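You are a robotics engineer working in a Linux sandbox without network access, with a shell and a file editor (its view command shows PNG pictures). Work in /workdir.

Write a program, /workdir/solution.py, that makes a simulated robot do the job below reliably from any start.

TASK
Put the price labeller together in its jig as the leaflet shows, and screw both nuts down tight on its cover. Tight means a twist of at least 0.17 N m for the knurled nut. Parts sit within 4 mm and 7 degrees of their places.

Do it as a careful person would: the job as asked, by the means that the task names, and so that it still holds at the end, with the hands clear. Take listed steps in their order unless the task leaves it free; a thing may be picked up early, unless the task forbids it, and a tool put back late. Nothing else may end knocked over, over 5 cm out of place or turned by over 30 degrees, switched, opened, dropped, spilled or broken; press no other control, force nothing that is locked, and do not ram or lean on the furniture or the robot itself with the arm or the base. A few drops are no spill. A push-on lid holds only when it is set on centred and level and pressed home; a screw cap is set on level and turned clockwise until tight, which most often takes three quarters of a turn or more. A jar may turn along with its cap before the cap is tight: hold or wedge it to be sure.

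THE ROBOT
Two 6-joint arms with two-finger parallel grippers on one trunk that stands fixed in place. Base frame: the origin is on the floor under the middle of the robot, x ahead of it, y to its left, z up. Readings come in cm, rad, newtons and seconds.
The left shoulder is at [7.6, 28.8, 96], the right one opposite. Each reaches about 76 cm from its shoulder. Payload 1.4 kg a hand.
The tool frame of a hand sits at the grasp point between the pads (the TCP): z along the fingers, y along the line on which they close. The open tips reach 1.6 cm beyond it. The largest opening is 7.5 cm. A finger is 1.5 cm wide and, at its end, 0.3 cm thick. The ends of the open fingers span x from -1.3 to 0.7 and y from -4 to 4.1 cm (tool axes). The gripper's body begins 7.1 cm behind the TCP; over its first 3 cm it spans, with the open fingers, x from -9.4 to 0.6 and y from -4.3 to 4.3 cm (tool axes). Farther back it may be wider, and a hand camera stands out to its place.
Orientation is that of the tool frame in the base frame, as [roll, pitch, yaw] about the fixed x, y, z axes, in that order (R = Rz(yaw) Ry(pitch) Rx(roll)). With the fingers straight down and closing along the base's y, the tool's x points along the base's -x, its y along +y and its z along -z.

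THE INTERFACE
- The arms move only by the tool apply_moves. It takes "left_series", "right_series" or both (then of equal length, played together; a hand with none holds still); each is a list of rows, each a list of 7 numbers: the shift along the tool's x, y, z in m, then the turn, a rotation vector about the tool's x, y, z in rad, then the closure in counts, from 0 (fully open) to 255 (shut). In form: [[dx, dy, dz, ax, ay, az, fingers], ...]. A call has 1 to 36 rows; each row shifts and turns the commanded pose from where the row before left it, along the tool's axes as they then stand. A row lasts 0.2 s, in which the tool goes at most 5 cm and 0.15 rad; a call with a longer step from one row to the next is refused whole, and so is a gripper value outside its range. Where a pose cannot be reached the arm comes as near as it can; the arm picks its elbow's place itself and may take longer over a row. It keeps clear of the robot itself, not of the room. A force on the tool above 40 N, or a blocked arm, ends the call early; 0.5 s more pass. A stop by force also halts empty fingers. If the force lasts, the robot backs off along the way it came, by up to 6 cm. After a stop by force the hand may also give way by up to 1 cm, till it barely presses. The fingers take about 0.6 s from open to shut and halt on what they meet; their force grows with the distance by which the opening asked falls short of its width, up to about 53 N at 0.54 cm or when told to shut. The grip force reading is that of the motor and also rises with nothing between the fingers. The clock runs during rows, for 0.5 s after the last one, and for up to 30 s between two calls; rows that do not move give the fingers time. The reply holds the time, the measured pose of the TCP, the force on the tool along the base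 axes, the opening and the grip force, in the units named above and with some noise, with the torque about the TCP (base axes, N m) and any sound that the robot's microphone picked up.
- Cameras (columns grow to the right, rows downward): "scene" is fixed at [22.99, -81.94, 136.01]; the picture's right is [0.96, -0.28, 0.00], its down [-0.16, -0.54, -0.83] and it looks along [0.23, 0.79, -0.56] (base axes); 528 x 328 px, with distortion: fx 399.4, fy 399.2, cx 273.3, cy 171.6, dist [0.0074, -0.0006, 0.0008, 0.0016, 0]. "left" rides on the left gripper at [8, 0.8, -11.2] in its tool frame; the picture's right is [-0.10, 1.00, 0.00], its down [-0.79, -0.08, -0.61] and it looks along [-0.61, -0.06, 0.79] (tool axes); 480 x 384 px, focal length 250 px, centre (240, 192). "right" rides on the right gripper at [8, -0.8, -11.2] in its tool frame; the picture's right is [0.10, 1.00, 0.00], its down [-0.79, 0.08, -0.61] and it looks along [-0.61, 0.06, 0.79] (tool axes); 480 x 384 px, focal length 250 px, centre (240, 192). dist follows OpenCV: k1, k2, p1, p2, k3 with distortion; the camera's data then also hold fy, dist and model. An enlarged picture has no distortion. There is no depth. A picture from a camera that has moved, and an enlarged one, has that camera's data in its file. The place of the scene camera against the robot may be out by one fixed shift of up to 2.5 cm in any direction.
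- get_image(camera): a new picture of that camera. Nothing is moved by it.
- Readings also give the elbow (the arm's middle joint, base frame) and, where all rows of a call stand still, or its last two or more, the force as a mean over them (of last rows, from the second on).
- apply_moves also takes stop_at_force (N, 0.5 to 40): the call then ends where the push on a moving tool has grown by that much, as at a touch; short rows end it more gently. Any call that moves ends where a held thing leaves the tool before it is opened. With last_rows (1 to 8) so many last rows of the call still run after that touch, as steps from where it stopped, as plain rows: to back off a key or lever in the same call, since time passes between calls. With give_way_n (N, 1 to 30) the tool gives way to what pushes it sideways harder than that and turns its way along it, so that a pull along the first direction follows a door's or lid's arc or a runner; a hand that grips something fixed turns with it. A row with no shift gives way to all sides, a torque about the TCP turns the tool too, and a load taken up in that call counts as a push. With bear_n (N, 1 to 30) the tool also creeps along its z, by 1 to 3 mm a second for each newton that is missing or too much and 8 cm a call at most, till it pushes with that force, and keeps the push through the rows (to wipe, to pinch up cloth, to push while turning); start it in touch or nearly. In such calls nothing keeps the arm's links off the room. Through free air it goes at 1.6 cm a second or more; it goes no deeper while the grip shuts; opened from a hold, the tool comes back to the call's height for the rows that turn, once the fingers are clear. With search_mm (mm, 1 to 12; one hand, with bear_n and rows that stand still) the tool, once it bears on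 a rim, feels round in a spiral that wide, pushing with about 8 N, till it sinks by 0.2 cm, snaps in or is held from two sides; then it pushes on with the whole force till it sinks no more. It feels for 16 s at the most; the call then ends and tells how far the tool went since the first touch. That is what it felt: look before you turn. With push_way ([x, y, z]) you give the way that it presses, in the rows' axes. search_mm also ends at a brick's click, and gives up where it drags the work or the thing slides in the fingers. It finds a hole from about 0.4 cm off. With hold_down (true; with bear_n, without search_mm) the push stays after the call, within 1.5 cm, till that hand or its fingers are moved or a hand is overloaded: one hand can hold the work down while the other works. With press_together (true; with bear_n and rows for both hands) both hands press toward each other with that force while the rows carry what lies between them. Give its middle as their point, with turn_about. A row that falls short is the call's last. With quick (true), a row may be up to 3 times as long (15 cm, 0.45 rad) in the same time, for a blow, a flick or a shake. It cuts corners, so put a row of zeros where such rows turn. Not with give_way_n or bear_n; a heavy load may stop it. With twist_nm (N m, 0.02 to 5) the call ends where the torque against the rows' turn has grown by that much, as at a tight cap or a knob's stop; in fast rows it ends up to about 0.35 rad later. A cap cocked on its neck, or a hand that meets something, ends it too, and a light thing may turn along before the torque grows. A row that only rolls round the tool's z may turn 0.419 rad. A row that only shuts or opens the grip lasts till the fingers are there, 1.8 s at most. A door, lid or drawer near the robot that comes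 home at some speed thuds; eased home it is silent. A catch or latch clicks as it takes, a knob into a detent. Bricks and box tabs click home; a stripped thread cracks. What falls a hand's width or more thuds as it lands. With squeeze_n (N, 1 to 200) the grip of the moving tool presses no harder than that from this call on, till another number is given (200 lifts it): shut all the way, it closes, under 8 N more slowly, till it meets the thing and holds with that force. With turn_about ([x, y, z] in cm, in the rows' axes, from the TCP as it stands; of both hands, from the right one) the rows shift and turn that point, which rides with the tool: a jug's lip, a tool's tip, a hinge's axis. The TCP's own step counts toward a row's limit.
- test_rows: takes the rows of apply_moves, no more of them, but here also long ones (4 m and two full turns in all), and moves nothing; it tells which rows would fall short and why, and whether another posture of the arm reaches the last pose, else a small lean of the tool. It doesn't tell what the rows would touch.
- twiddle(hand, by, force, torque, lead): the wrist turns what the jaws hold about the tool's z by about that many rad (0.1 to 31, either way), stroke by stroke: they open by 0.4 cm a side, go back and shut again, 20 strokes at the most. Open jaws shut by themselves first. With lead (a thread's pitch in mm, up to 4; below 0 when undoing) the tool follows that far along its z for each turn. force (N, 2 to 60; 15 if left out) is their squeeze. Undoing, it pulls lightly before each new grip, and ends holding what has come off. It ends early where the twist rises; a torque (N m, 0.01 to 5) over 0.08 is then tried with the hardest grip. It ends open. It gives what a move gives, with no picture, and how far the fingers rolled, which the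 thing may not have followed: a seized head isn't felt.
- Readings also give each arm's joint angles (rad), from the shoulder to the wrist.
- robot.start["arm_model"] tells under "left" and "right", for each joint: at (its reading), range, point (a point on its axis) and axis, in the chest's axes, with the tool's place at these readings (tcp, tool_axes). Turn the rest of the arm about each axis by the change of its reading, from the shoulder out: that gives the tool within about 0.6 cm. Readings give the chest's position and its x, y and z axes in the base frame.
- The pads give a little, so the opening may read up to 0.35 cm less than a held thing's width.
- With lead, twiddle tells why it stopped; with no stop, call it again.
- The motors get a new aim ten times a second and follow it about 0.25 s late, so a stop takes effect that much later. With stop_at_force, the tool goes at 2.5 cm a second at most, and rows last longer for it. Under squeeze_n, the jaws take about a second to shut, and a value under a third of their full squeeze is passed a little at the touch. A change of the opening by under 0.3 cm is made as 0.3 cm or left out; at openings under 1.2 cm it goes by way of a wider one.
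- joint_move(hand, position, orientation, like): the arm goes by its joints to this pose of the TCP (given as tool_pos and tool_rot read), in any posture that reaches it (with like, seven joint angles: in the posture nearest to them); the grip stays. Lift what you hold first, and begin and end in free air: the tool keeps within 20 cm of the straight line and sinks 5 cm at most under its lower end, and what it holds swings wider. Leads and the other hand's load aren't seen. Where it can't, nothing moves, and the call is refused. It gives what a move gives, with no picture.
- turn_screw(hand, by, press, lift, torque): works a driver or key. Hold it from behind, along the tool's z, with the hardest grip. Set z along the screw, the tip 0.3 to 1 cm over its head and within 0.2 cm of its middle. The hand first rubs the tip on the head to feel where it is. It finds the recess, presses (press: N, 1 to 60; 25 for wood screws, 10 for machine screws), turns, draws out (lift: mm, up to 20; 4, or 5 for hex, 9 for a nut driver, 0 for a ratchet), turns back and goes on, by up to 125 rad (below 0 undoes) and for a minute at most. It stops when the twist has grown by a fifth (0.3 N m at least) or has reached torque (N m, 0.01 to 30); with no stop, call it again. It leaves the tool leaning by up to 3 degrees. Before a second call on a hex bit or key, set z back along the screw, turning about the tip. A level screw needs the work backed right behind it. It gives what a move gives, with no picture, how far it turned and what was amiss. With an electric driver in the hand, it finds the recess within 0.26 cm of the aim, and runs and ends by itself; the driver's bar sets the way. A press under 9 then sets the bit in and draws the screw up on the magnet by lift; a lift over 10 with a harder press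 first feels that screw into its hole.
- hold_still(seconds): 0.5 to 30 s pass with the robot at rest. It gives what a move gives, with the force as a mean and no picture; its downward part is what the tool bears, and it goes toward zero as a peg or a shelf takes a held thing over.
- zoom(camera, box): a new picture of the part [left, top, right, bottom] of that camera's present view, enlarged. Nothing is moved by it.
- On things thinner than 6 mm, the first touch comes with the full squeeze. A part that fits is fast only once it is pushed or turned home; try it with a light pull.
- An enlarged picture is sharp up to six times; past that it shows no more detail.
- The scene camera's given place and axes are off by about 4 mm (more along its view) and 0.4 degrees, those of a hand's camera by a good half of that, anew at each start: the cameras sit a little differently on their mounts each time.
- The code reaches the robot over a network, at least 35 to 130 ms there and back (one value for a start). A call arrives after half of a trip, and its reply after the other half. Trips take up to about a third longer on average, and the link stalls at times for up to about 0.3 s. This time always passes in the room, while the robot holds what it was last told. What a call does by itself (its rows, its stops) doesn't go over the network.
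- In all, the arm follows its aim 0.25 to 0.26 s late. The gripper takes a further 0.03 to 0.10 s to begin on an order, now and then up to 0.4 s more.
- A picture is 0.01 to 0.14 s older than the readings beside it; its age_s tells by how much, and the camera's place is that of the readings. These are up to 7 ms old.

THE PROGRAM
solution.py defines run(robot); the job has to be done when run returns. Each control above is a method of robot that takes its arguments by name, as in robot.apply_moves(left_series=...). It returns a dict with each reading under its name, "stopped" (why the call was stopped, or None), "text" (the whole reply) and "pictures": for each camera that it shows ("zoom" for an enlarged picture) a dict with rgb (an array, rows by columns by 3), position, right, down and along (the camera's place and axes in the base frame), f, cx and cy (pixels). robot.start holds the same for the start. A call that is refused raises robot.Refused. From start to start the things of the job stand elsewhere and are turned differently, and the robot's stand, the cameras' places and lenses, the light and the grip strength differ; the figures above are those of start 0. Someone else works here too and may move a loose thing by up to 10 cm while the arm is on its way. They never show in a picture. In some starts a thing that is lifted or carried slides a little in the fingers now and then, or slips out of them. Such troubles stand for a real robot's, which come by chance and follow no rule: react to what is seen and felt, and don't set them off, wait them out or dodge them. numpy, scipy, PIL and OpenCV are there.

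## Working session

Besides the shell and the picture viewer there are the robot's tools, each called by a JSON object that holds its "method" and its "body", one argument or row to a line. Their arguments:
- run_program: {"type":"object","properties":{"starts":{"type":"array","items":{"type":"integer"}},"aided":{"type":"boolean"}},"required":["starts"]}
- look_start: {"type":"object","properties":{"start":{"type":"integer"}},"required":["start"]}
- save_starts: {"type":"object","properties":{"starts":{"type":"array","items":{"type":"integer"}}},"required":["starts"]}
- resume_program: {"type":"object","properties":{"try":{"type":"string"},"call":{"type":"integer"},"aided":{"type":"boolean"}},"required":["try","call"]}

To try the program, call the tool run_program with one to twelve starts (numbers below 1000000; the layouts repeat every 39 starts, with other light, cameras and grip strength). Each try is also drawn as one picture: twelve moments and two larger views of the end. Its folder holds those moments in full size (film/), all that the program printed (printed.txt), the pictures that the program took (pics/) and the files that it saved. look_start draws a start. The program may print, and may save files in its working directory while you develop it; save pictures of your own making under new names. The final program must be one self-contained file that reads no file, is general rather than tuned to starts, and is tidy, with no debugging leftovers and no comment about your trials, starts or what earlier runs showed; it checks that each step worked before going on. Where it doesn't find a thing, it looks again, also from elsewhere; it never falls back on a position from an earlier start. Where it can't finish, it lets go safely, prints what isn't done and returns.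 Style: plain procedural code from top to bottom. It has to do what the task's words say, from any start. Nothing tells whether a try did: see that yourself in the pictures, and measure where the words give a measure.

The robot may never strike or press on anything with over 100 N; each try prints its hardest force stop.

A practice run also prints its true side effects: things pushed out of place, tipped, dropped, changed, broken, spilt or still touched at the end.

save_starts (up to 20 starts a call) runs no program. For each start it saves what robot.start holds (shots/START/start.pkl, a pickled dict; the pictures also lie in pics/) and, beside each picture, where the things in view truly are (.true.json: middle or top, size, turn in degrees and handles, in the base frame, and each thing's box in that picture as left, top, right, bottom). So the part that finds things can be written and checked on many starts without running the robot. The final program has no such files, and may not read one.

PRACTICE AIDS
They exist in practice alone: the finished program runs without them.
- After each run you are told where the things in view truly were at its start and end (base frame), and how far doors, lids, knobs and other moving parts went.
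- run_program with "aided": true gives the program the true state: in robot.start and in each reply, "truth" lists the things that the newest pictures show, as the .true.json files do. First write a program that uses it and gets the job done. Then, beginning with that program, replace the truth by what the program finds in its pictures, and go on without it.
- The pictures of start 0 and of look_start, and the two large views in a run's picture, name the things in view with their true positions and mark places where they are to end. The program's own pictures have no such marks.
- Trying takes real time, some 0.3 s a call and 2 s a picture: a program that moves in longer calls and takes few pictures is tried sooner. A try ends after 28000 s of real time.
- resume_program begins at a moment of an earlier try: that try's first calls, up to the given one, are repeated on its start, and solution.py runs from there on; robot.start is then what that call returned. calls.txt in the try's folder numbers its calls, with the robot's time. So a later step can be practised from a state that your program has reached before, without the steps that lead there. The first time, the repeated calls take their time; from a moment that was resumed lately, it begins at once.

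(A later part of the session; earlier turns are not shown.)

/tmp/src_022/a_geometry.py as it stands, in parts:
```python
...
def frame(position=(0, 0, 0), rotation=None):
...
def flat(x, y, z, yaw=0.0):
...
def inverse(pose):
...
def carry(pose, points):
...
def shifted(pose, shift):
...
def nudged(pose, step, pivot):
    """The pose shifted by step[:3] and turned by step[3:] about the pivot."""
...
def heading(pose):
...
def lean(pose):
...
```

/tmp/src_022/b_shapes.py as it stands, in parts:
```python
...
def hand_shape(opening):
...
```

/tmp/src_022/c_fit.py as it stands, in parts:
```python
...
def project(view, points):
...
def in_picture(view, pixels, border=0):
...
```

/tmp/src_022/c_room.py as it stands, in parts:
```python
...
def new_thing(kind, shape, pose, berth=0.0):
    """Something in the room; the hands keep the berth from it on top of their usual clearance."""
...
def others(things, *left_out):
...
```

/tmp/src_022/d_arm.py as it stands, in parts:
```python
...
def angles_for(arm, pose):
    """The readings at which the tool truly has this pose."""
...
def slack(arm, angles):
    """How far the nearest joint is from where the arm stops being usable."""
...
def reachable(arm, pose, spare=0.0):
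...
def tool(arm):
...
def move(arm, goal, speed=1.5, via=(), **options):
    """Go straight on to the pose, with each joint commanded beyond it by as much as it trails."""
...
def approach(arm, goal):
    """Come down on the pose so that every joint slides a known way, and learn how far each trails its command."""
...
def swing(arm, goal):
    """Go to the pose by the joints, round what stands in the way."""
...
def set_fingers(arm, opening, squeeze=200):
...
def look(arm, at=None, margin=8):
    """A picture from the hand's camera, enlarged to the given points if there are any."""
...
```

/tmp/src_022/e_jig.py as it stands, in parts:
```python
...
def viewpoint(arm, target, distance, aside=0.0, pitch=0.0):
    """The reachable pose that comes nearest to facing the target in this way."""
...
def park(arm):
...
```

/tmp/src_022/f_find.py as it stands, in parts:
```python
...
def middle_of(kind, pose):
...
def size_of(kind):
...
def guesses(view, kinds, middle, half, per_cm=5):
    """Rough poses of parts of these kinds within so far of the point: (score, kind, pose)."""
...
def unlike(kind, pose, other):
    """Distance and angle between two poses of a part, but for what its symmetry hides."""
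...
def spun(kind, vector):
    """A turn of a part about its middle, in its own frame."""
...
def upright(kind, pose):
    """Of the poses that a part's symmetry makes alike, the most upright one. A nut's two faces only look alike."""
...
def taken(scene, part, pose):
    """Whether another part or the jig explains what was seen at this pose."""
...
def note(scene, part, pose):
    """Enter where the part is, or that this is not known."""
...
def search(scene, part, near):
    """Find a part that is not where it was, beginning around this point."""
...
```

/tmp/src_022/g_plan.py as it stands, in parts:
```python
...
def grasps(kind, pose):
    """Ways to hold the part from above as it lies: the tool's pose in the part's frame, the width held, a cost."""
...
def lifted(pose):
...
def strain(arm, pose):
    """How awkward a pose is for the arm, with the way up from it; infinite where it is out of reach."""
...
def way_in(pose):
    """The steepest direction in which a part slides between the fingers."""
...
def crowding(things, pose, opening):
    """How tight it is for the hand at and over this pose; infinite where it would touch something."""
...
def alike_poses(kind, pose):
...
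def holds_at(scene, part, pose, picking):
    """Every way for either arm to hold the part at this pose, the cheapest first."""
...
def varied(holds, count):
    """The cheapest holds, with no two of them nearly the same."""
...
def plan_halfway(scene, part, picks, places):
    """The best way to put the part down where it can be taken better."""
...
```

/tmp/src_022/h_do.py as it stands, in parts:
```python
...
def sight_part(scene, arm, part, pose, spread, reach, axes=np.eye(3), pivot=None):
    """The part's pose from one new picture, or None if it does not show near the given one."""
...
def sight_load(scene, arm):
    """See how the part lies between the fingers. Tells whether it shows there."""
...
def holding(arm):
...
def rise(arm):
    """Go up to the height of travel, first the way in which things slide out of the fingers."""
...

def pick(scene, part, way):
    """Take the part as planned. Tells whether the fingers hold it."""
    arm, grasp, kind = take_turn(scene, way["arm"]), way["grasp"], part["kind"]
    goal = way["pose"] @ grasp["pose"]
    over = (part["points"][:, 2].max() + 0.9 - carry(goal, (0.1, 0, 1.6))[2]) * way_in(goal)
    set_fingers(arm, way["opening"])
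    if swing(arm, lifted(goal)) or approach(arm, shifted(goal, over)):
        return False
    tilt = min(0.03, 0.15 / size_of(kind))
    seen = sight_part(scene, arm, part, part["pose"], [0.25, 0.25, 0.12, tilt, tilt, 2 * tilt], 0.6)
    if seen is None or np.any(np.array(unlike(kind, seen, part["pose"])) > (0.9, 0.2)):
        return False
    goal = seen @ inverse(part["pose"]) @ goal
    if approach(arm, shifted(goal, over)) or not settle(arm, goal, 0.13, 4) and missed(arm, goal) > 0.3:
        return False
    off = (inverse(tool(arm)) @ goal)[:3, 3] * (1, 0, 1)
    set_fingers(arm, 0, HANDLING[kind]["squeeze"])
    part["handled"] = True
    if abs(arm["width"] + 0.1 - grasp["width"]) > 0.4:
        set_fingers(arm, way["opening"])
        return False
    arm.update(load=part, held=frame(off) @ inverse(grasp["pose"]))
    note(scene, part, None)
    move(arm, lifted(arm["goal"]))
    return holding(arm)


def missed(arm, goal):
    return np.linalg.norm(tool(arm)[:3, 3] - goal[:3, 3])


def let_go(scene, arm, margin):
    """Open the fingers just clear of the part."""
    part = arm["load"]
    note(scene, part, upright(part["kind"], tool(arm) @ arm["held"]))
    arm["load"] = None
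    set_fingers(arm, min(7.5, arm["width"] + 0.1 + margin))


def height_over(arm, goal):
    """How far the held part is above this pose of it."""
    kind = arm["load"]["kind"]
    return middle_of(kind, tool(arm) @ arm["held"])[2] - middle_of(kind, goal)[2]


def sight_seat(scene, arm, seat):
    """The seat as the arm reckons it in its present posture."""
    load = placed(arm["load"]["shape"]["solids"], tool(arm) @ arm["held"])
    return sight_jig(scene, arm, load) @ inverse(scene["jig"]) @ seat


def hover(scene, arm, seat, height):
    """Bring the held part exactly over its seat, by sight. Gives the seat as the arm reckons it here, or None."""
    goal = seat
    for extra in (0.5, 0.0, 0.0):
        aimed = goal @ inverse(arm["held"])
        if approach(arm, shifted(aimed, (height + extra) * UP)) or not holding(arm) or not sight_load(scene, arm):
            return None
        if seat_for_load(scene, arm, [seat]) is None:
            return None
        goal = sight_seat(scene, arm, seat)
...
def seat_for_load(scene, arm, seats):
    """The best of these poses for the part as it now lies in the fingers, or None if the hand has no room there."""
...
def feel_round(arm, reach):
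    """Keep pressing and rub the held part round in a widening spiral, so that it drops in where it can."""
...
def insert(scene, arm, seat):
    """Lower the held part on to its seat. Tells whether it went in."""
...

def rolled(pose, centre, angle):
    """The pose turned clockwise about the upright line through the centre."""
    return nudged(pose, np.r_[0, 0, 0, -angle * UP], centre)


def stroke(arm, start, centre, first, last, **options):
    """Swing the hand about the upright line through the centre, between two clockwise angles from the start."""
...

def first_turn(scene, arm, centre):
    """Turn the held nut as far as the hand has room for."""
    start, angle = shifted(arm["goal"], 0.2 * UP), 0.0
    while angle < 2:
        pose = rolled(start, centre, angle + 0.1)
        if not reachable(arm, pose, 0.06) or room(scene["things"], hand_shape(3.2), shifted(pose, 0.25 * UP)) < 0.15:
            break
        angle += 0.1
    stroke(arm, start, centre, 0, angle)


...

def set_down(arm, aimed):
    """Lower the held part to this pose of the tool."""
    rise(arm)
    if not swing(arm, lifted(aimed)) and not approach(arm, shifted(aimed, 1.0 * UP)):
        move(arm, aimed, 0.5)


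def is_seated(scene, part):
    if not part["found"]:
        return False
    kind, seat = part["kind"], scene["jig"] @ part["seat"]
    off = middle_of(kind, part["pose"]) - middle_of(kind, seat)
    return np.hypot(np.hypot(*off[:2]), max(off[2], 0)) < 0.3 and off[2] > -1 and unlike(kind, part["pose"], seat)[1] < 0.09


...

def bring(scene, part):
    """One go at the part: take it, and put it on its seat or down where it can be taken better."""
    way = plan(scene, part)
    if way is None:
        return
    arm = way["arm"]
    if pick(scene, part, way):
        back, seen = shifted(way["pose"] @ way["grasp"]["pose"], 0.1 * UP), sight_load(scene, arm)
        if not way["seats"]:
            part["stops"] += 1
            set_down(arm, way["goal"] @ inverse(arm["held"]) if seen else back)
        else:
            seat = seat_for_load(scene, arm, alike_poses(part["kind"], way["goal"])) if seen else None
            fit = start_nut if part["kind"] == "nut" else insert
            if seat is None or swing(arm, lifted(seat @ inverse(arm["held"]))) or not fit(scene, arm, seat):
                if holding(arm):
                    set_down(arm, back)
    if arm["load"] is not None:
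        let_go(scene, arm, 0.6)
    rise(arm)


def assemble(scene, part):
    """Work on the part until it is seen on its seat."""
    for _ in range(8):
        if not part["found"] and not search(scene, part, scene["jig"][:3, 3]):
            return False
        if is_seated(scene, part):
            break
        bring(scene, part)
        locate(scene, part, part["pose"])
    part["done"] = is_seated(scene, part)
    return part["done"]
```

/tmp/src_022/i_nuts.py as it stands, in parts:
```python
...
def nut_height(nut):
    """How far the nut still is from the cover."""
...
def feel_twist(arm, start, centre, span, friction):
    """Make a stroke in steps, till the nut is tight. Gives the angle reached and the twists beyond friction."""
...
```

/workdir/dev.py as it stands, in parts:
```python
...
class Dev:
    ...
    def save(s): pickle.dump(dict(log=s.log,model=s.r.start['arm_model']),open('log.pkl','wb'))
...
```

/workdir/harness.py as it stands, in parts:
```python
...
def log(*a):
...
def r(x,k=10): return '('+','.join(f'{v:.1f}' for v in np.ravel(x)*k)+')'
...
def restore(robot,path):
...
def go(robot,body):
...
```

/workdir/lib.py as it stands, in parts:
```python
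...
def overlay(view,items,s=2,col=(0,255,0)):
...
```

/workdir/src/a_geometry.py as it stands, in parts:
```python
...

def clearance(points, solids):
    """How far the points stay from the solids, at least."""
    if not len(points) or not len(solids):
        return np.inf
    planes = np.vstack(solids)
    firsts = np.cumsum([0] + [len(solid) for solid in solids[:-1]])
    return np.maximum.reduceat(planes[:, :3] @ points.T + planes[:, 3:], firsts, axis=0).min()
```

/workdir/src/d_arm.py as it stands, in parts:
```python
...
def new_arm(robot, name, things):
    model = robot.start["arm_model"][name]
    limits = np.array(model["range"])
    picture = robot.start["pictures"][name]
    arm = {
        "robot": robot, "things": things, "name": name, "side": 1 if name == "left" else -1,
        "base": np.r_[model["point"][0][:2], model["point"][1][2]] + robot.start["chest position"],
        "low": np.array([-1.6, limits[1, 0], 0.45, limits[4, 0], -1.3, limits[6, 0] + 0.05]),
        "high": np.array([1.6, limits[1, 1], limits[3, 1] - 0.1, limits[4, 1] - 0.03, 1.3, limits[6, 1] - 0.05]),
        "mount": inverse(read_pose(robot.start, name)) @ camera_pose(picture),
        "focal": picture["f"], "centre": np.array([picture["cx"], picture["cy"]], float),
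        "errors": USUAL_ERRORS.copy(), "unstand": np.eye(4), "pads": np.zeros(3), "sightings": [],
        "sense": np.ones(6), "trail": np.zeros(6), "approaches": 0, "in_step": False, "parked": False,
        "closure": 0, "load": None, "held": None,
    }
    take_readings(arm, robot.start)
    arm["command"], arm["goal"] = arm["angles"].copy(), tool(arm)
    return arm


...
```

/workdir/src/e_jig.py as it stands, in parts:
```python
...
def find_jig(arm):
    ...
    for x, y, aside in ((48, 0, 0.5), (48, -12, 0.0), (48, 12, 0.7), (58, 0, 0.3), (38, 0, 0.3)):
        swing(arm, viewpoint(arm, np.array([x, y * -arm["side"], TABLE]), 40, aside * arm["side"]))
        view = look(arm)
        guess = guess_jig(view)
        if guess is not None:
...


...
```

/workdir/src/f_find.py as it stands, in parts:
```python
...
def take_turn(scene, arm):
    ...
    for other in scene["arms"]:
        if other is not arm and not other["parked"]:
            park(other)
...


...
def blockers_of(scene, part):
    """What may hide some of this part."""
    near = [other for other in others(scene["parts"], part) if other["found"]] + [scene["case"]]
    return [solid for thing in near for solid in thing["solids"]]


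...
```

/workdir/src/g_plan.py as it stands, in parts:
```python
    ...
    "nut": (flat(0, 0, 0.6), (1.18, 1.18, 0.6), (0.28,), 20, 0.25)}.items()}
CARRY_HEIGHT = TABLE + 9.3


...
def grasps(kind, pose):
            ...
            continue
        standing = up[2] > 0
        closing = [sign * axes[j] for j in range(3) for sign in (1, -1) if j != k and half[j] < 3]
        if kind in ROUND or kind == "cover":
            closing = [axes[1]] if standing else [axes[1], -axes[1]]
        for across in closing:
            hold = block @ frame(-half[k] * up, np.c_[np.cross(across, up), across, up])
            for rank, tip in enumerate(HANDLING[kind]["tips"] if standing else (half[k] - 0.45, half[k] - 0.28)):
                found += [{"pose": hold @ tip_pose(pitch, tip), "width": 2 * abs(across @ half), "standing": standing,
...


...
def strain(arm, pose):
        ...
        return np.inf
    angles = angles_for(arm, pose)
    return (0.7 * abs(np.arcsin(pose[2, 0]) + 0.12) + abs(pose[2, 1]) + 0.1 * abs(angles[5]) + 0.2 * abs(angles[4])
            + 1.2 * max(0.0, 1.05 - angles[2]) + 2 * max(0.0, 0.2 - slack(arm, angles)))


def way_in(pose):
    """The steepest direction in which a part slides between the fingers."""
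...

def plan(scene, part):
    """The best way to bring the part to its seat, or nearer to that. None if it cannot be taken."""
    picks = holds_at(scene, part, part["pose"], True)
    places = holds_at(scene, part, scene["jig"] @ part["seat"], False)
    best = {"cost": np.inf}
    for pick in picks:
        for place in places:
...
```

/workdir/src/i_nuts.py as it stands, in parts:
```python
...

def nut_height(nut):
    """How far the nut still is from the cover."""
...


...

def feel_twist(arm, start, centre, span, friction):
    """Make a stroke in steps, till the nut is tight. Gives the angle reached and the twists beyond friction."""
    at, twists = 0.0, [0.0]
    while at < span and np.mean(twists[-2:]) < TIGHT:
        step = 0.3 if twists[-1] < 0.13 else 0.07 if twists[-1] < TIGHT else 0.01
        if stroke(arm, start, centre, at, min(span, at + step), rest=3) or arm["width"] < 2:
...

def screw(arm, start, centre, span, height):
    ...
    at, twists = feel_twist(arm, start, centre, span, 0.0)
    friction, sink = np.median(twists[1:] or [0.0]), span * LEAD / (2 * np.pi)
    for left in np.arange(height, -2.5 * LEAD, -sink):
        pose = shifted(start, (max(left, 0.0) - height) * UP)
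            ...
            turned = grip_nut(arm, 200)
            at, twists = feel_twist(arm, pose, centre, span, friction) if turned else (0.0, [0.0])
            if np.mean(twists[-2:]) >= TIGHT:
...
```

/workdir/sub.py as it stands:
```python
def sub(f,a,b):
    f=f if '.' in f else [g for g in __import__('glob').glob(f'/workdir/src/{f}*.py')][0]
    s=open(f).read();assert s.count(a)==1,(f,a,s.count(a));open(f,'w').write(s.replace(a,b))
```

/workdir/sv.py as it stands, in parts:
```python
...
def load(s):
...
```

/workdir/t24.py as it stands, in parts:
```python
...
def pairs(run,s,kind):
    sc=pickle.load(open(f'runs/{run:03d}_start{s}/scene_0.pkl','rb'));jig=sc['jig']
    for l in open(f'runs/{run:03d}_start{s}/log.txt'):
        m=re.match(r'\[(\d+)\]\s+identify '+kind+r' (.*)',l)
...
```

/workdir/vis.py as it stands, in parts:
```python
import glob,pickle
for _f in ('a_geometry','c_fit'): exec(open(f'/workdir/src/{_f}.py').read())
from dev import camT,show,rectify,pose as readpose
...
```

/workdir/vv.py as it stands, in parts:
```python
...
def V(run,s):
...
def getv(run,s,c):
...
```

```bash
cd /workdir; cat > solution.py <<'E'
import sys; sys.path.insert(0,'/workdir')
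def show(robot,tag):
    x=robot.zoom(camera='scene',box=[0,0,527,327])
    print(tag,[(t['name'][:6],t['centre'],t.get('yaw'),t.get('tilt')) for t in x['truth'] if any(k in t['name'] for k in('roller','wheel','spring','nut')) and 'board' not in t['name']])
    x=robot.zoom(camera='right',box=[10,10,470,370])
    print(tag,[(t['name'][:6],t['centre'],t.get('yaw'),t.get('tilt')) for t in x['truth'] if any(k in t['name'] for k in('roller','wheel','spring','nut')) and 'board' not in t['name']])
def run(robot):
    show(robot,'now')
    robot.hold_still(seconds=7)
    show(robot,'still')
E
```

```text
(no output)
```

{"method": "resume_program", "body": {
  "try": "020_start2",
  "call": 425,
  "aided": true
}}

```text
start 2: the program ran to its end; ended at 736 s after 5 calls; force stops 0; side effects: gun nut1 is still touched; picture: runs/024_start2/film.png
truly, at the start (base frame, cm): label roll middle [56.4, 26.5, 75.9], turned -105.0 degrees; feed wheel middle [72.3, 20.9, 75.0], turned 132.0 degrees; ink roller middle [65.7, 28.5, 75.8], turned -102.0 degrees; print head middle [49.4, 18.2, 75.9], turned -1.0 degrees; return spring middle [45.2, -2.3, 74.6], turned 135.0 degrees; squeeze lever middle [39.7, 20.4, 75.8], turned 97.0 degrees; labeller cover middle [48.1, -34.8, 76.1], turned 166.0 degrees; knurled nut middle [63.8, -31.8, 75.4], turned 24.0 degrees; knurled nut middle [42.5, -21.6, 74.6], turned 114.0 degrees; labeller jig middle [56.0, -9.0, 75.2], turned -90.0 degrees; labeller case middle [56.2, -8.9, 77.3], turned -90.0 degrees; bleach ticket middle [58.6, 52.2, 77.1], turned -90.0 degrees; labeller parts board middle [50.3, 21.5, 75.2], turned -94.0 degrees; cover board middle [51.3, -38.2, 74.8], turned -86.0 degrees; bathroom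 cleaner ticket middle [58.6, 61.8, 77.1], turned -90.0 degrees; toilet cleaner ticket middle [63.4, 52.2, 77.1], turned -90.0 degrees
truly, at the end (base frame, cm): labeller cover middle [56.2, -8.8, 78.4], turned -90.0 degrees; knurled nut middle [63.8, -31.8, 75.4], turned 24.0 degrees; knurled nut middle [59.6, 1.6, 79.6], turned 138.0 degrees; labeller case middle [56.2, -8.9, 77.3], turned -90.0 degrees; labeller jig middle [56.0, -9.0, 75.2], turned -90.0 degrees; labeller parts board middle [50.3, 21.5, 75.2], turned -94.0 degrees; labeller leaflet middle [84.2, -10.0, 87.3], turned -97.0 degrees; bleach ticket middle [58.6, 52.2, 77.1], turned -90.0 degrees; cover board middle [51.3, -38.2, 74.8], turned -86.0 degrees; bathroom cleaner ticket middle [58.6, 61.8, 77.1], turned -90.0 degrees; toilet cleaner ticket middle [63.4, 52.2, 77.1], turned -90.0 degrees
now [('knurle', [63.8, -31.8, 75.4], 24.0, 0), ('knurle', [59.6, 1.6, 79.6], 138.0, 0)]
now [('knurle', [63.8, -31.8, 75.4], 24.0, 0), ('knurle', [59.6, 1.6, 79.6], 138.0, 0)]
still [('knurle', [63.8, -31.8, 75.4], 24.0, 0), ('knurle', [59.6, 1.6, 79.6], 138.0, 0)]
still [('knurle', [63.8, -31.8, 75.4], 24.0, 0), ('knurle', [59.6, 1.6, 79.6], 138.0, 0)]
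```

```bash
cd /workdir; cat runs/021_start2/solution.py | head -30; grep TRUTH runs/021_start2/log.txt | cut -c1-200 | head -8;  grep TRUTH runs/022_start2/log.txt | cut -c1-200 | head; grep -E "SNAP" runs/020_start2/log.txt | tr '\n' ' '
```

```text
import sys; sys.path.insert(0,'/workdir')
from harness import *
def tr(arm,tag):
    arm['robot'].get_image(camera=arm['name'])
    log('TRUTH',tag,[(x['name'].split()[-1],x['centre'],x['yaw'],x['tilt']) for x in S['truth'] or [] if any(k in x['name'] for k in('roller','wheel','labeller case'))],r(arm['force'],1),r(tool(arm)[:3,3]-arm['goal'][:3,3]))
def body(robot):
    sc=restore(robot,'/workdir/runs/020_start2/scene_7.pkl')
    sc['parts'][6]['done']=True
    lib.share_studs(sc)
    def test(scene,arm,seat):
        goal=lib.hover(scene,arm,seat,.7);aimed=goal@inverse(arm['held']);tr(arm,'hover')
        lib.move(arm,shifted(aimed,-.45*UP),.5);tr(arm,'press')
        for k in range(3): play(arm,[],rest=10);tr(arm,'wait')
        for reach in (.2,.3,.4,.6,.6,.6,.6,.8,.8):
            lib.feel_round(arm,reach);tr(arm,f'spiral {reach}')
        lib.first_turn(scene,arm,goal[:3,3]);tr(arm,'turn')
        for reach in (.6,.6,.8):
            lib.feel_round(arm,reach);tr(arm,f'spiral {reach}')
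        return True
    lib.start_nut=test
    lib.bring(sc,sc['parts'][7])
def run(robot): go(robot,body)
[21] TRUTH hover [('wheel', [53.4, -3.7, 76.7], 132.0, 0), ('roller', [53.5, 0.3, 76.7], -136.0, 0), ('case', [56.2, -8.9, 77.3], -90.0, 0)] (-0.4,-0.8,0.5) (0.4,1.0,3.5)
[23] TRUTH press [('wheel', [53.4, -3.6, 76.7], 132.0, 0), ('roller', [53.4, 0.4, 76.7], -134.0, 0), ('case', [56.2, -8.9, 77.3], -90.0, 0)] (-0.5,-0.3,3.0) (-0.3,-0.2,3.4)
[25] TRUTH wait [('wheel', [53.4, -3.6, 76.7], 132.0, 0), ('roller', [53.4, 0.4, 76.7], -134.0, 0), ('case', [56.2, -8.9, 77.3], -90.0, 0)] (-0.3,0.0,1.2) (-0.3,-0.2,3.4)
[27] TRUTH wait [('wheel', [53.4, -3.6, 76.7], 132.0, 0), ('roller', [53.4, 0.4, 76.7], -134.0, 0), ('case', [56.2, -8.9, 77.3], -90.0, 0)] (0.5,-0.1,1.2) (-0.2,-0.2,3.4)
[29] TRUTH wait [('wheel', [53.4, -3.6, 76.7], 132.0, 0), ('roller', [53.4, 0.4, 76.7], -134.0, 0), ('case', [56.2, -8.9, 77.3], -90.0, 0)] (-0.4,-0.4,2.5) (-0.2,-0.1,3.4)
[31] TRUTH spiral 0.2 [('wheel', [53.5, -3.6, 76.7], 132.0, 0), ('roller', [53.5, 0.4, 76.7], -134.0, 0), ('case', [56.2, -8.9, 77.3], -90.0, 0)] (-2.6,-0.9,0.0) (0.8,-1.1,3.5)
[33] TRUTH spiral 0.3 [('wheel', [53.5, -3.6, 76.7], 132.0, 0), ('roller', [53.5, 0.4, 76.7], -134.0, 0), ('case', [56.3, -8.9, 77.3], -90.0, 0)] (-2.6,-1.9,-0.1) (0.9,-1.1,3.4)
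[35] TRUTH spiral 0.4 [('wheel', [53.5, -3.6, 76.7], 132.0, 0), ('roller', [53.5, 0.4, 76.7], -134.0, 0), ('case', [56.2, -8.9, 77.3], -90.0, 0)] (-3.7,-1.5,-0.1) (0.9,-1.0,3.3)
[19] TRUTH press 0.0 ca[56.2, -9.0, 77.3]-90/0 F (0.5,-0.5,2.3) off (2.2,1.5,1.1)
[21] TRUTH   spiral ca[56.2, -9.0, 77.3]-90/0 F (-1.3,-1.0,0.3) off (0.9,-1.1,-1.4)
[23] TRUTH   pull ca[56.1, -9.0, 77.4]-90/1 F (0.4,0.2,-2.5) off (-0.1,-0.6,0.6)
[25] TRUTH   back ca[56.2, -9.0, 77.3]-90/0 F (-3.4,-0.9,-0.5) off (-0.6,-3.4,-1.1)
[27] TRUTH   pull2 ca[56.2, -9.0, 77.3]-90/0 F (2.3,1.5,-2.1) off (-0.4,-3.2,-0.1)
[149] SNAP 0 [200] SNAP 1 [231] SNAP 2 [260] SNAP 3 [309] SNAP 4 [347] SNAP 5 [379] SNAP 6 [407] SNAP 7 [439] SNAP 8 [630] SNAP 9 
```

```bash
cd /workdir; cat > t31.py <<'E'
from vv import *
import re
for s in map(int,sys.argv[2:]):
    run=int(sys.argv[1]);L=open(f'runs/{run:03d}_start{s}/log.txt').read()
    c0=re.search(r'\[(\d+)\] SNAP 6',L)
    if not c0: continue
    c0=int(c0.group(1));print('start',s,re.findall(r'\[(\d+)\] (?:SNAP [789]|  start_nut)',L))
    last=None
    for e in V(run,s):
        if e['call']<c0 or not e['truth']: continue
        T={t['name']:t for t in e['truth']}
        if 'ink roller' not in T: continue
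        now=[(T[n]['centre'][:2],int(T[n]['yaw'])) for n in('ink roller','feed wheel') if n in T]
        if last is None or abs(now[0][1]-last[0][1])>1 or np.abs(np.subtract(now[0][0],last[0][0])).max()>.15: print('  ',e['call'],now);last=now
    _=V.__globals__['_C'].clear()
E
python3 t31.py 20 0 1 2 4 6 7 8
```

```text
start 0 ['468', '548']
   412 [([53.5, 0.2], -14), ([53.5, -3.7], -172)]
start 1 ['384', '409', '418', '601', '610']
   355 [([48.5, 10.2], 71), ([48.4, 6.3], -80)]
   407 [([48.4, 10.4], 70), ([48.4, 6.4], -80)]
start 2 ['407', '429', '439', '621', '630']
   379 [([53.5, 0.3], -136), ([53.4, -3.7], 132)]
   427 [([53.1, 0.5], -110), ([53.4, -3.6], 133)]
   435 [([52.9, -0.9], -159), ([53.4, -3.6], 133)]
   768 [([52.8, -1.1], -159), ([53.3, -3.8], 133)]
start 4 ['391', '414', '423', '584', '593']
   348 [([38.4, 10.2], -51), ([38.4, 6.2], -162)]
   412 [([38.3, 10.4], -52), ([38.3, 6.3], -162)]
   419 [([38.5, 10.3], -53), ([38.4, 6.3], -163)]
   744 [([38.3, 10.3], -51), ([38.4, 6.3], -162)]
start 6 ['360', '390', '540', '961']
   332 [([38.3, 0.3], 83), ([38.4, -3.6], 177)]
   390 [([38.8, 0.5], 81), ([38.7, -3.5], 175)]
   397 [([57.5, -13.1], 8), ([53.6, -13.5], 97)]
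start 7 ['527', '549', '558', '761', '770']
   498 [([53.4, 10.3], 131), ([53.4, 6.3], 165)]
start 8 ['378', '402', '411', '592', '601']
   350 [([43.5, 0.3], 98), ([43.4, -3.6], -153)]
   400 [([43.4, 0.4], 107), ([43.5, -3.7], -157)]
   565 [([43.3, 0.2], 107), ([43.4, -3.8], -157)]
```

```bash
cd /workdir; cat > solution.py <<'E'
import sys; sys.path.insert(0,'/workdir')
from harness import *
def tr(arm,tag,goal):
    log('TRUTH',tag,' '.join(f"{x['name'].split()[-1][:2]}{x['centre']}{x['yaw']:.0f}/{x['tilt']}" for x in S['truth'] or [] if any(k in x['name'] for k in('roller','wheel','labeller case','nut')) and x['centre'][2]>76),'F',r(arm['force'],1),'off',r((tool(arm)@arm['held']-goal)[:3,3]))
def body(robot):
    sc=restore(robot,'/workdir/runs/020_start2/scene_6.pkl')
    robot.get_image(camera='scene')
    lib.assemble(sc,sc['parts'][6])
    def test(scene,arm,seat):
        for k in range(10):
            goal=lib.hover(scene,arm,seat,.7)
            if goal is None: break
            d,t=((.0,0),(.12,0),(0,.06))[k%3];a=k*2.4;u=np.array([np.cos(a),np.sin(a),0])
            aimed=nudged(goal,np.r_[d*u,t*u],goal[:3,3])@inverse(arm['held'])
            lib.approach(arm,shifted(aimed,.7*UP));tr(arm,f'hover {d} {t}',goal)
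            lib.move(arm,shifted(aimed,-.45*UP),.5);tr(arm,f'  press',goal)
            lib.feel_round(arm,.6);tr(arm,'  spiral',goal)
            st=shifted(aimed,.15*UP);c=goal[:3,3]
            for j in range(3):
                lib.stroke(arm,st,c,0,-.6);tr(arm,'  back',goal)
                lib.move(arm,shifted(arm['goal'],.25*UP),.3);tr(arm,'  pull',goal)
                if [x for x in S['truth'] if 'nut' in x['name'] and x['centre'][2]>79.75] and lib.height_over(arm,goal)>.2: break
                lib.move(arm,rolled(shifted(aimed,-.1*UP),c,-.6))
                lib.set_fingers(arm,3.4);lib.stroke(arm,shifted(aimed,-.1*UP),c,-.6,0);lib.set_fingers(arm,0,20)
            else: return True
            lib.move(arm,shifted(arm['goal'],1.3*UP))
        return True
    lib.start_nut=test
    lib.bring(sc,sc['parts'][7])
def run(robot): go(robot,body)
E
```

```text
(no output)
```

{"method": "resume_program", "body": {
  "try": "020_start2",
  "call": 379,
  "aided": true
}}

```text
start 2: the program ran to its end; ended at 774 s after 72 calls; force stops 0; side effects: none; picture: runs/025_start2/film.png
truly, at the start (base frame, cm): label roll middle [56.4, 26.5, 75.9], turned -105.0 degrees; feed wheel middle [72.3, 20.9, 75.0], turned 132.0 degrees; ink roller middle [65.7, 28.5, 75.8], turned -102.0 degrees; print head middle [49.4, 18.2, 75.9], turned -1.0 degrees; return spring middle [45.2, -2.3, 74.6], turned 135.0 degrees; squeeze lever middle [39.7, 20.4, 75.8], turned 97.0 degrees; labeller cover middle [48.1, -34.8, 76.1], turned 166.0 degrees; knurled nut middle [63.8, -31.8, 75.4], turned 24.0 degrees; knurled nut middle [42.5, -21.6, 74.6], turned 114.0 degrees; labeller jig middle [56.0, -9.0, 75.2], turned -90.0 degrees; labeller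 case middle [56.2, -8.9, 77.3], turned -90.0 degrees; bleach ticket middle [58.6, 52.2, 77.1], turned -90.0 degrees; labeller parts board middle [50.3, 21.5, 75.2], turned -94.0 degrees; cover board middle [51.3, -38.2, 74.8], turned -86.0 degrees; bathroom cleaner ticket middle [58.6, 61.8, 77.1], turned -90.0 degrees; toilet cleaner ticket middle [63.4, 52.2, 77.1], turned -90.0 degrees
truly, at the end (base frame, cm): ink roller middle [53.4, 0.3, 76.7], turned -135.0 degrees; print head middle [57.4, -1.3, 76.8], turned -90.0 degrees; return spring middle [57.6, -14.5, 77.3], turned -90.0 degrees; squeeze lever middle [52.4, -13.8, 76.7], turned -90.0 degrees; labeller cover middle [56.2, -9.0, 78.4], turned -89.0 degrees; knurled nut middle [63.8, -31.8, 75.4], turned 24.0 degrees; knurled nut middle [59.6, 1.5, 79.6], turned 140.0 degrees; labeller case middle [56.2, -9.0, 77.3], turned -90.0 degrees; labeller jig middle [56.0, -9.0, 75.2], turned -90.0 degrees; labeller parts board middle [50.3, 21.5, 75.2], turned -94.0 degrees; labeller leaflet middle [84.2, -10.0, 87.3], turned -97.0 degrees; bleach ticket middle [58.6, 52.2, 77.1], turned -90.0 degrees; cover board middle [51.3, -38.2, 74.8], turned -86.0 degrees; bathroom cleaner ticket middle [58.6, 61.8, 77.1], turned -90.0 degrees; toilet cleaner ticket middle [63.4, 52.2, 77.1], turned -90.0 degrees
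truly, parts that move: yellow display tray left inner wall turns from 90 (shut) to 0 (open) degrees: 0 at the start, 0 to 0 on the way, 0 at the end; yellow display tray left wall top turns from 90 (shut) to 0 (open) degrees: 0 at the start, 0 to 0 on the way, 0 at the end; yellow display tray left front ear turns from 90 (shut) to 0 (open) degrees: 0 at the start, 0 to 0 on the way, 0 at the end; yellow display tray left outer wall turns from 90 (shut) to 0 (open) degrees: 0 at the start, 0 to 0 on the way, 0 at the end
```

```bash
cd /workdir; grep -E "TRUTH|DONE|Error" runs/025_start2/log.txt | cut -c1-210 | head -70
```

```text
[29] DONE cover (0.1,0.9,0.8) t=698
[50] TRUTH hover 0.0 0 wh[53.4, -3.7, 76.7]132/0 ro[53.5, 0.3, 76.7]-136/0 nu[59.6, 1.7, 80.3]138/0 ca[56.2, -8.9, 77.3]-90/0 F (-6.7,-4.2,0.5) off (-1.1,0.9,5.9)
[51] TRUTH   press wh[53.4, -3.6, 76.7]132/0 ro[53.4, 0.4, 76.7]-136/0 nu[59.7, 1.6, 79.6]138/0 ca[56.2, -8.9, 77.3]-90/0 F (-0.7,-1.0,2.1) off (0.2,-0.4,-0.9)
[52] TRUTH   spiral wh[53.4, -3.6, 76.7]132/0 ro[53.5, 0.4, 76.7]-136/0 nu[59.7, 1.6, 79.6]138/0 ca[56.2, -8.9, 77.3]-90/0 F (-3.2,-2.5,0.3) off (1.2,-1.8,-0.8)
[53] TRUTH   back wh[53.4, -3.7, 76.7]133/0 ro[53.3, 0.3, 76.7]-135/0 nu[59.5, 1.6, 79.6]142/0 ca[56.2, -9.0, 77.3]-90/0 F (-9.2,-4.3,-0.9) off (-0.5,-4.0,-0.8)
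[54] TRUTH   pull wh[53.4, -3.7, 76.7]133/0 ro[53.3, 0.3, 76.7]-135/0 nu[59.5, 1.6, 79.7]141/0 ca[56.2, -9.0, 77.3]-90/0 F (-0.3,-0.2,-1.4) off (-0.6,-4.1,1.1)
[59] TRUTH   back wh[53.4, -3.7, 76.7]133/0 ro[53.3, 0.3, 76.7]-135/0 nu[59.5, 1.6, 79.6]141/0 ca[56.2, -9.0, 77.3]-90/0 F (4.7,2.3,-0.3) off (-0.5,-3.6,1.6)
[60] TRUTH   pull wh[53.4, -3.7, 76.7]133/0 ro[53.3, 0.3, 76.7]-135/0 nu[59.5, 1.6, 79.6]141/0 ca[56.2, -9.0, 77.3]-90/0 F (-1.7,0.0,-0.6) off (-0.7,-3.7,1.6)
[65] TRUTH   back wh[53.4, -3.7, 76.7]133/0 ro[53.3, 0.3, 76.7]-135/0 nu[59.5, 1.6, 79.6]142/0 ca[56.2, -9.0, 77.3]-90/0 F (-3.7,-2.6,0.3) off (-1.2,-4.3,-0.3)
[66] TRUTH   pull wh[53.4, -3.7, 76.7]133/0 ro[53.3, 0.3, 76.7]-135/0 nu[59.5, 1.6, 79.6]141/0 ca[56.2, -9.0, 77.3]-90/0 F (2.4,2.1,-0.9) off (-1.2,-3.8,0.3)
```

```bash
cd /workdir
cat > e1.py <<'E'
from sub import sub
# distances
sub('a_geometry','''def clearance(points, solids):
    """How far the points stay from the solids, at least."""
    if not len(points) or not len(solids):
        return np.inf
    planes = np.vstack(solids)
    firsts = np.cumsum([0] + [len(solid) for solid in solids[:-1]])
    return np.maximum.reduceat(planes[:, :3] @ points.T + planes[:, 3:], firsts, axis=0).min()
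''','''def clearances(points, solids):
    """How far each point stays from the solids, at least; below zero inside them."""
    planes = np.vstack(solids)
    firsts = np.cumsum([0] + [len(solid) for solid in solids[:-1]])
    return np.maximum.reduceat(planes[:, :3] @ points.T + planes[:, 3:], firsts, axis=0).min(0)


def clearance(points, solids):
    return clearances(points, solids).min() if len(points) and len(solids) else np.inf
''')
# mishaps
sub('d_arm','"closure": 0, "load": None, "held": None,','"closure": 0, "load": None, "held": None, "mishaps": [],')
sub('g_plan','''    angles = angles_for(arm, pose)
    return (0.7 * abs(np.arcsin(pose[2, 0]) + 0.12) + abs(pose[2, 1]) + 0.1 * abs(angles[5]) + 0.2 * abs(angles[4])
            + 1.2 * max(0.0, 1.05 - angles[2]) + 2 * max(0.0, 0.2 - slack(arm, angles)))
''','''    angles = angles_for(arm, pose)
    mishaps = sum(np.linalg.norm(pose[:3, 3] - other[:3, 3]) < 2 and np.linalg.norm(pose[:3, :3] - other[:3, :3]) < 0.5
                  for other in arm["mishaps"])
    return (0.7 * abs(np.arcsin(pose[2, 0]) + 0.12) + abs(pose[2, 1]) + 0.1 * abs(angles[5]) + 0.2 * abs(angles[4])
            + 1.2 * max(0.0, 1.05 - angles[2]) + 2 * max(0.0, 0.2 - slack(arm, angles)) + 0.6 * mishaps)
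''')
# lying lever is taken by its end
sub('g_plan','''            hold = block @ frame(-half[k] * up, np.c_[np.cross(across, up), across, up])
''','''            hold = block @ frame(spot - half[k] * up, np.c_[np.cross(across, up), across, up])
''')
sub('g_plan','''        standing = up[2] > 0
''','''        standing = up[2] > 0
        spot = LEVER_END if kind == "lever" and k == 0 else np.zeros(3)
''')
sub('g_plan','''CARRY_HEIGHT = TABLE + 9.3
''','''LEVER_END = np.array([-0.1, -4.2, 0.0])
CARRY_HEIGHT = TABLE + 9.3
''')
sub('g_plan','''def plan(scene, part):
    """The best way to bring the part to its seat, or nearer to that. None if it cannot be taken."""
    picks = holds_at(scene, part, part["pose"], True)
    places = holds_at(scene, part, scene["jig"] @ part["seat"], False)
    best = {"cost": np.inf}
''','''def plan_handover(scene, part, picks, places):
    """The best way for one hand to hold the part out half turned, and for the other to put it down upright."""
    kind, best = part["kind"], {"cost": np.inf}
    poses = [flat(x, 0, TABLE + 13, yaw) @ frame(-middle_of(kind, np.eye(4))) @ spun(kind, (0, roll, 0))
             for x in (32, 38) for yaw in np.radians(np.arange(0, 360, 15)) for roll in (-0.95, -0.65, 0.65, 0.95)]
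    for giver, taker in (scene["arms"], scene["arms"][::-1]):
        takes = [(grasp, np.array([strain(taker, pose @ grasp["pose"]) for pose in poses]))
                 for grasp in grasps(kind, np.eye(4)) if not grasp["cost"]]
        for give in varied([hold for hold in picks if hold["arm"] is giver], 8):
            costs = give["cost"] + np.array([strain(giver, pose @ give["grasp"]["pose"]) for pose in poses])
            for grasp, more in takes:
                cost, pose, opening = np.min(costs + more), poses[np.argmin(costs + more)], grasp["width"] + 2.4
                if cost < best["cost"]:
                    hand = new_thing("hand", hand_shape(3.5), pose @ give["grasp"]["pose"], 0.3)
                    cost += crowding([hand], pose @ grasp["pose"], opening)
                if cost < best["cost"]:
                    second = {"arm": taker, "grasp": grasp, "opening": opening, "cost": 0.0}
                    best = dict(give, cost=cost, goal=pose, seats=False, then=second)
    if best["cost"] < np.inf:
        best["then"] = plan_halfway(scene, dict(part, pose=flat(*best["goal"][:3, 3])), [best["then"]], places)
    return best if best["cost"] < np.inf and best["then"]["cost"] < np.inf else None


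def plan(scene, part):
    """The best way to bring the part to its seat, or nearer to that. None if it cannot be taken."""
    picks = holds_at(scene, part, part["pose"], True)
    places = holds_at(scene, part, scene["jig"] @ part["seat"], False)
    if part["kind"] == "lever" and 0.9 < lean(part["pose"]) < 2.2:
        handover = plan_handover(scene, part, picks, places)
        if handover is not None:
            return handover
    best = {"cost": np.inf}
''')
sub('f_find','''        if other is not arm and not other["parked"]:''','''        if other is not arm and not other["parked"] and other["load"] is None:''')
sub('f_find','''    near = [other for other in others(scene["parts"], part) if other["found"]] + [scene["case"]]
    return [solid for thing in near for solid in thing["solids"]]
''','''    return [solid for thing in others(scene["things"], part) if thing["kind"] in (*SHAPES, "case", "hand")
            for solid in thing["solids"]]
''')
sub('h_do','''def pick(scene, part, way):
    """Take the part as planned. Tells whether the fingers hold it."""
''','''def take(scene, part, way):
    """Close the fingers on the part as planned. Tells whether they hold it."""
''')
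sub('h_do','''    if swing(arm, lifted(goal)) or approach(arm, shifted(goal, over)):
        return False
    tilt = min(0.03, 0.15 / size_of(kind))
    seen = sight_part(scene, arm, part, part["pose"], [0.25, 0.25, 0.12, tilt, tilt, 2 * tilt], 0.6)
    if seen is None''','''    if swing(arm, lifted(shifted(goal, over))):
        return False
    tilt, seen = min(0.03, 0.15 / size_of(kind)), None
    for higher in (0, 3, 6):
        pose = shifted(goal, over + higher * UP)
        if seen is None and reachable(arm, pose) and not approach(arm, pose):
            seen = sight_part(scene, arm, part, part["pose"], [0.25, 0.25, 0.12, tilt, tilt, 2 * tilt], 0.6)
    if not arm["in_step"] or seen is None''')
sub('h_do','''    note(scene, part, None)
    move(arm, lifted(arm["goal"]))
    return holding(arm)
''','''    note(scene, part, None)
    return True


def pick(scene, part, way):
    """Take the part and lift it. Tells whether it came up."""
    arm = way["arm"]
    return take(scene, part, way) and not move(arm, lifted(arm["goal"])) and holding(arm)


def draw_back(arm):
    """Take the open fingers off a part that the other hand holds."""
    move(arm, shifted(arm["goal"], 6 * way_in(arm["goal"])))
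    park(arm)


def hand_over(scene, part, way):
    """Hold the part out to the other hand, which puts it down upright. Tells whether that hand got it."""
    giver, taker = way["arm"], way["then"]["arm"]
    aimed = way["goal"] @ inverse(giver["held"])
    if swing(giver, lifted(aimed)) or approach(giver, aimed) or not holding(giver) or not sight_load(scene, giver):
        return False
    note(scene, part, tool(giver) @ giver["held"])
    hand = new_thing("hand", hand_shape(round(giver["width"], 1)), tool(giver))
    scene["things"].append(hand)
    passed = take(scene, part, dict(way["then"], pose=part["pose"]))
    if not passed:
        draw_back(taker)
    scene["things"][:] = others(scene["things"], hand)
    note(scene, part, None)
    if passed:
        giver["load"] = None
        set_fingers(giver, 3.5)
        draw_back(giver)
        sight_load(scene, taker)
        set_down(taker, way["then"]["goal"] @ inverse(taker["held"]))
    return passed
''')
s=open('src/h_do.py').read()
a=s.index('def rolled(');b=s.index('def first_turn(');c=s.index('def set_down(')
moved=s[a:b]
s=s[:a]+'''def over_thread(scene, arm, seat):
    """How far the held nut is above the start of its thread, by sight."""
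    sight_load(scene, arm)
    return height_over(arm, sight_seat(scene, arm, seat))


def start_nut(scene, arm, seat):
    """Set the held nut gently on its stud. Tells whether the thread took it; from then on it must not be lifted."""
    slid = 0
    for _ in range(7):
        goal = hover(scene, arm, seat, 0.7)
        if goal is None:
            return False
        aimed = goal @ inverse(arm["held"])
        move(arm, shifted(aimed, -0.45 * UP), 0.2, squeeze_n=8)
        height = over_thread(scene, arm, seat)
        for reach in (0.4, 0.6):
            if height > 0.06 and holding(arm) and not feel_round(arm, reach):
                height = over_thread(scene, arm, seat)
        if not holding(arm) or -0.26 < height < 0.13:
            return holding(arm)
        before = height_over(arm, goal)
        move(arm, shifted(aimed, (before + 0.55) * UP), 0.3)
        if height > 0 and height_over(arm, goal) < before + 0.22:
            move(arm, aimed, 0.3)
            return holding(arm)
        move(arm, shifted(aimed, 1.5 * UP), squeeze_n=HANDLING["nut"]["squeeze"])
        slid += height < 0
        if slid == 2:
            # A nut that slides down over the thread is upside down.
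            arm["held"] = arm["held"] @ spun("nut", (np.pi, 0, 0))
            return False
    return False


'''+s[c:]
a=s.index('def bring(');b=s.index('def assemble(')
s=s[:a]+'''def deliver(scene, part, way):
    """Bring the lifted part where the plan wants it. Tells whether it got there."""
    arm = way["arm"]
    if "then" in way:
        return hand_over(scene, part, way)
    if not way["seats"]:
        part["stops"] += 1
        set_down(arm, way["goal"] @ inverse(arm["held"]))
        return True
    seat = seat_for_load(scene, arm, alike_poses(part["kind"], way["goal"]))
    fit = start_nut if part["kind"] == "nut" else insert
    return seat is not None and not swing(arm, lifted(seat @ inverse(arm["held"]))) and fit(scene, arm, seat)


def bring(scene, part, way):
    """One go at the part; if that fails, it is put back where it lay."""
    arm, taken_at = way["arm"], way["pose"] @ way["grasp"]["pose"]
    if not (pick(scene, part, way) and sight_load(scene, arm) and deliver(scene, part, way)):
        arm["mishaps"].append(taken_at)
        if holding(arm):
            set_down(arm, shifted(taken_at, 0.1 * UP))
    for arm in scene["arms"]:
        if arm["load"] is not None:
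            let_go(scene, arm, 0.6)
        rise(arm)


'''+s[b:]
open('src/h_do.py','w').write(s)
sub('h_do','''        if is_seated(scene, part):
            break
        bring(scene, part)
''','''        if is_seated(scene, part):
            break
        way = plan(scene, part)
        if way is not None:
            bring(scene, part, way)
''')
sub('h_do','''    return np.hypot(np.hypot(*off[:2]), max(off[2], 0)) < 0.3 and off[2] > -1 and unlike(kind, part["pose"], seat)[1] < 0.09
''','''    distance, angle = (0.6, 0.25) if kind == "nut" else (0.3, 0.09)
    return np.linalg.norm([*off[:2], max(off[2], 0)]) < distance and off[2] > -1 and unlike(kind, part["pose"], seat)[1] < angle
''')
sub('i_nuts','def nut_height(nut):',moved+'def nut_height(nut):')
sub('i_nuts','''def feel_twist(arm, start, centre, span, friction):
    """Make a stroke in steps, till the nut is tight. Gives the angle reached and the twists beyond friction."""
    at, twists = 0.0, [0.0]
''','''def feel_twist(arm, start, centre, span, friction, before=0.0):
    """Make a stroke in steps, till the nut is tight. Gives the angle reached and the twists beyond friction."""
    at, twists = 0.0, [0.0]
''')
sub('i_nuts','step = 0.3 if twists[-1] < 0.13 else','step = 0.3 if max(before, twists[-1]) < 0.13 else')
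sub('i_nuts','''feel_twist(arm, pose, centre, span, friction) if turned''','''feel_twist(arm, pose, centre, span, friction, twists[-1]) if turned''')
sub('i_nuts','''    friction, sink = np.median(twists[1:] or [0.0]), span * LEAD / (2 * np.pi)
''','''    friction, sink, twists = np.median(twists[1:] or [0.0]), span * LEAD / (2 * np.pi), [0.0]
''')
sub('e_jig','''        swing(arm, viewpoint(arm, np.array([x, y * -arm["side"], TABLE]), 40, aside * arm["side"]))
        view = look(arm)
''','''        pose = viewpoint(arm, np.array([x, y * -arm["side"], TABLE]), 40, aside * arm["side"])
        if pose is None or swing(arm, pose):
            continue
        view = look(arm)
''')
E
python3 e1.py; grep -n "identify lever" runs/020_start{5,7}/log.txt | cut -c1-120; grep -h "identify lever" runs/020_start{0,1,2,4,6,8}/log.txt
```

```text
runs/020_start5/log.txt:8:[149]   identify lever 0.75 (-12.0,42.0,1.1) y176 T90
runs/020_start5/log.txt:101:[257]   identify lever 0.81 (-15.4,-2.5,0.9) y16 T89
runs/020_start5/log.txt:115:[278]   identify lever 0.77 (-13.3,-6.9,0.6) y14 T88
runs/020_start5/log.txt:128:[298]   identify lever 0.78 (-12.4,-7.0,0.6) y44 T89
runs/020_start5/log.txt:141:[318]   identify lever 0.84 (-12.8,-7.1,0.6) y37 T90
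runs/020_start5/log.txt:155:[339]   identify lever 0.63 (-13.6,-7.5,0.8) y-153 T88
runs/020_start5/log.txt:168:[359]   identify lever 0.77 (-13.1,-7.2,0.7) y-19 T89
runs/020_start5/log.txt:181:[379]   identify lever 0.78 (-19.6,1.1,2.5) y-108 T76
runs/020_start5/log.txt:188:[390]   identify lever 0.84 (-17.8,0.9,0.6) y-36 T88
runs/020_start7/log.txt:8:[147]   identify lever 0.77 (-6.0,4.1,1.3) y156 T103
runs/020_start7/log.txt:9:[152]   identify lever 0.38 (-9.3,-27.6,1.4) y97 T3
runs/020_start7/log.txt:10:[157]   identify lever 0.74 (-6.0,7.9,1.3) y18 T76
runs/020_start7/log.txt:11:[162]   identify lever 0.54 (1.0,-12.8,0.8) y8 T90
runs/020_start7/log.txt:124:[293]   identify lever 0.74 (-5.9,4.6,1.4) y159 T105
runs/020_start7/log.txt:125:[298]   identify lever 0.52 (-5.9,-7.8,0.9) y176 T98
runs/020_start7/log.txt:126:[302]   identify lever 0.54 (-6.0,-3.7,1.0) y-145 T80
runs/020_start7/log.txt:127:[313]   identify lever 0.76 (-5.9,4.2,1.6) y159 T105
runs/020_start7/log.txt:128:[317]   identify lever 0.75 (-5.9,4.1,1.2) y154 T108
runs/020_start7/log.txt:129:[323]   identify lever 0.70 (-6.0,8.0,1.5) y-19 T106
runs/020_start7/log.txt:130:[327]   identify lever 0.69 (-6.1,3.7,1.6) y155 T102
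runs/020_start7/log.txt:131:[333]   identify lever 0.59 (-1.0,14.7,2.7) y138 T85
runs/020_start7/log.txt:132:[340]   identify lever 0.47 (-0.9,-12.8,1.0) y-58 T80
runs/020_start7/log.txt:133:[344]   identify lever 0.52 (-6.0,-8.0,0.8) y-104 T88
runs/020_start7/log.txt:134:[348]   identify lever 0.52 (-0.6,-14.5,2.8) y-128 T100
runs/020_start7/log.txt:135:[355]   identify lever 0.73 (-5.9,7.5,1.4) y-12 T107
runs/020_start7/log.txt:136:[359]   identify lever 0.57 (-26.0,8.2,0.4) y-14 T107
runs/020_start7/log.txt:137:[363]   identify lever 0.43 (-10.2,19.1,1.0) y103 T61
runs/020_start7/log.txt:138:[370]   identify lever 0.25 (-9.5,-27.2,2.7) y98 T10
runs/020_start7/log.txt:139:[374]   identify lever 0.58 (-6.1,-4.3,1.2) y-97 T89
runs/020_start7/log.txt:140:[378]   identify lever 0.41 (-27.8,-8.8,2.3) y63 T86
runs/020_start7/log.txt:141:[384]   identify lever 0.17 (14.6,-13.9,1.3) y-44 T94
runs/020_start7/log.txt:142:[393]   identify lever 0.48 (15.7,51.1,1.7) y157 T91
runs/020_start7/log.txt:143:[403]   identify lever 0.39 (-12.2,41.3,0.8) y-65 T79
runs/020_start7/log.txt:144:[407]   identify lever 0.92 (-18.6,29.4,1.6) y121 T7
runs/020_start7/log.txt:173:[438]   identify lever 0.91 (-3.5,-4.8,2.5) y0 T1
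[162]   identify lever 0.86 (-14.4,2.8,1.2) y22 T2
[297]   identify lever 0.95 (-3.5,-4.7,2.6) y0 T0
[147]   identify lever 0.86 (-1.5,18.1,0.9) y84 T2
[290]   identify lever 0.90 (-3.5,-4.8,2.5) y0 T1
[149]   identify lever 0.73 (-15.9,28.9,1.0) y-175 T4
[279]   identify lever 0.89 (-20.1,8.0,1.0) y-39 T1
[309]   identify lever 0.95 (-3.5,-4.7,2.6) y-0 T1
[147]   identify lever 0.89 (3.9,44.2,1.0) y91 T2
[290]   identify lever 0.93 (-3.4,-4.8,2.5) y0 T1
[145]   identify lever 0.93 (-12.6,40.6,1.7) y5 T6
[269]   identify lever 0.90 (-3.4,-4.8,2.6) y0 T2
[149]   identify lever 0.94 (-15.3,7.7,1.0) y-25 T1
[268]   identify lever 0.90 (-3.5,-4.6,2.5) y-0 T2
```

```bash
cd /workdir; export OMP_NUM_THREADS=1 OPENBLAS_NUM_THREADS=1; cat > t32.py <<'E'
from vv import *
sc=pickle.load(open('runs/020_start7/scene_0.pkl','rb'));jig=sc['jig']
true=carry(jig,(-18.6,29.4,0.4))
ims=[]
for e in V(20,7):
    if not 85<e['call']<150 and not 400<e['call']<408: continue
    u=project(e['view'],true)
    if not in_picture(e['view'],u,20) or e['view']['f']>420 and e['call']<400: continue
    e,v=getv(20,7,e['call'])
    g=guesses(v,['lever'],true,6,4)[:2]
    print(e['call'],int(v['f']),u.round(),[(round(s,2),middle_of(k,inverse(jig)@p).round(1),int(np.degrees(heading(p)))) for s,k,p in g])
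    im=overlay(v,[(SHAPES['lever'],g[0][2])] if g else [],.7);ims.append(cv2.resize(im,(336,269)))
ims+=[ims[0]*0]*(-len(ims)%4)
Image.fromarray(np.vstack([np.hstack(ims[i:i+4]) for i in range(0,len(ims),4)])).save('/tmp/a.png')
E
python3 t32.py
```

```text
405 393 [229. 105.] [(np.float32(0.9), array([-18.4,  29.1,   1.6]), -60), (np.float32(0.89), array([-16.6,  30.1,   1.6]), 119)]
407 394 [214. 132.] [(np.float32(1.14), array([-18.6,  29.2,   1.4]), 115), (np.float32(1.12), array([-18.6,  29.2,   1.4]), -74)]
```

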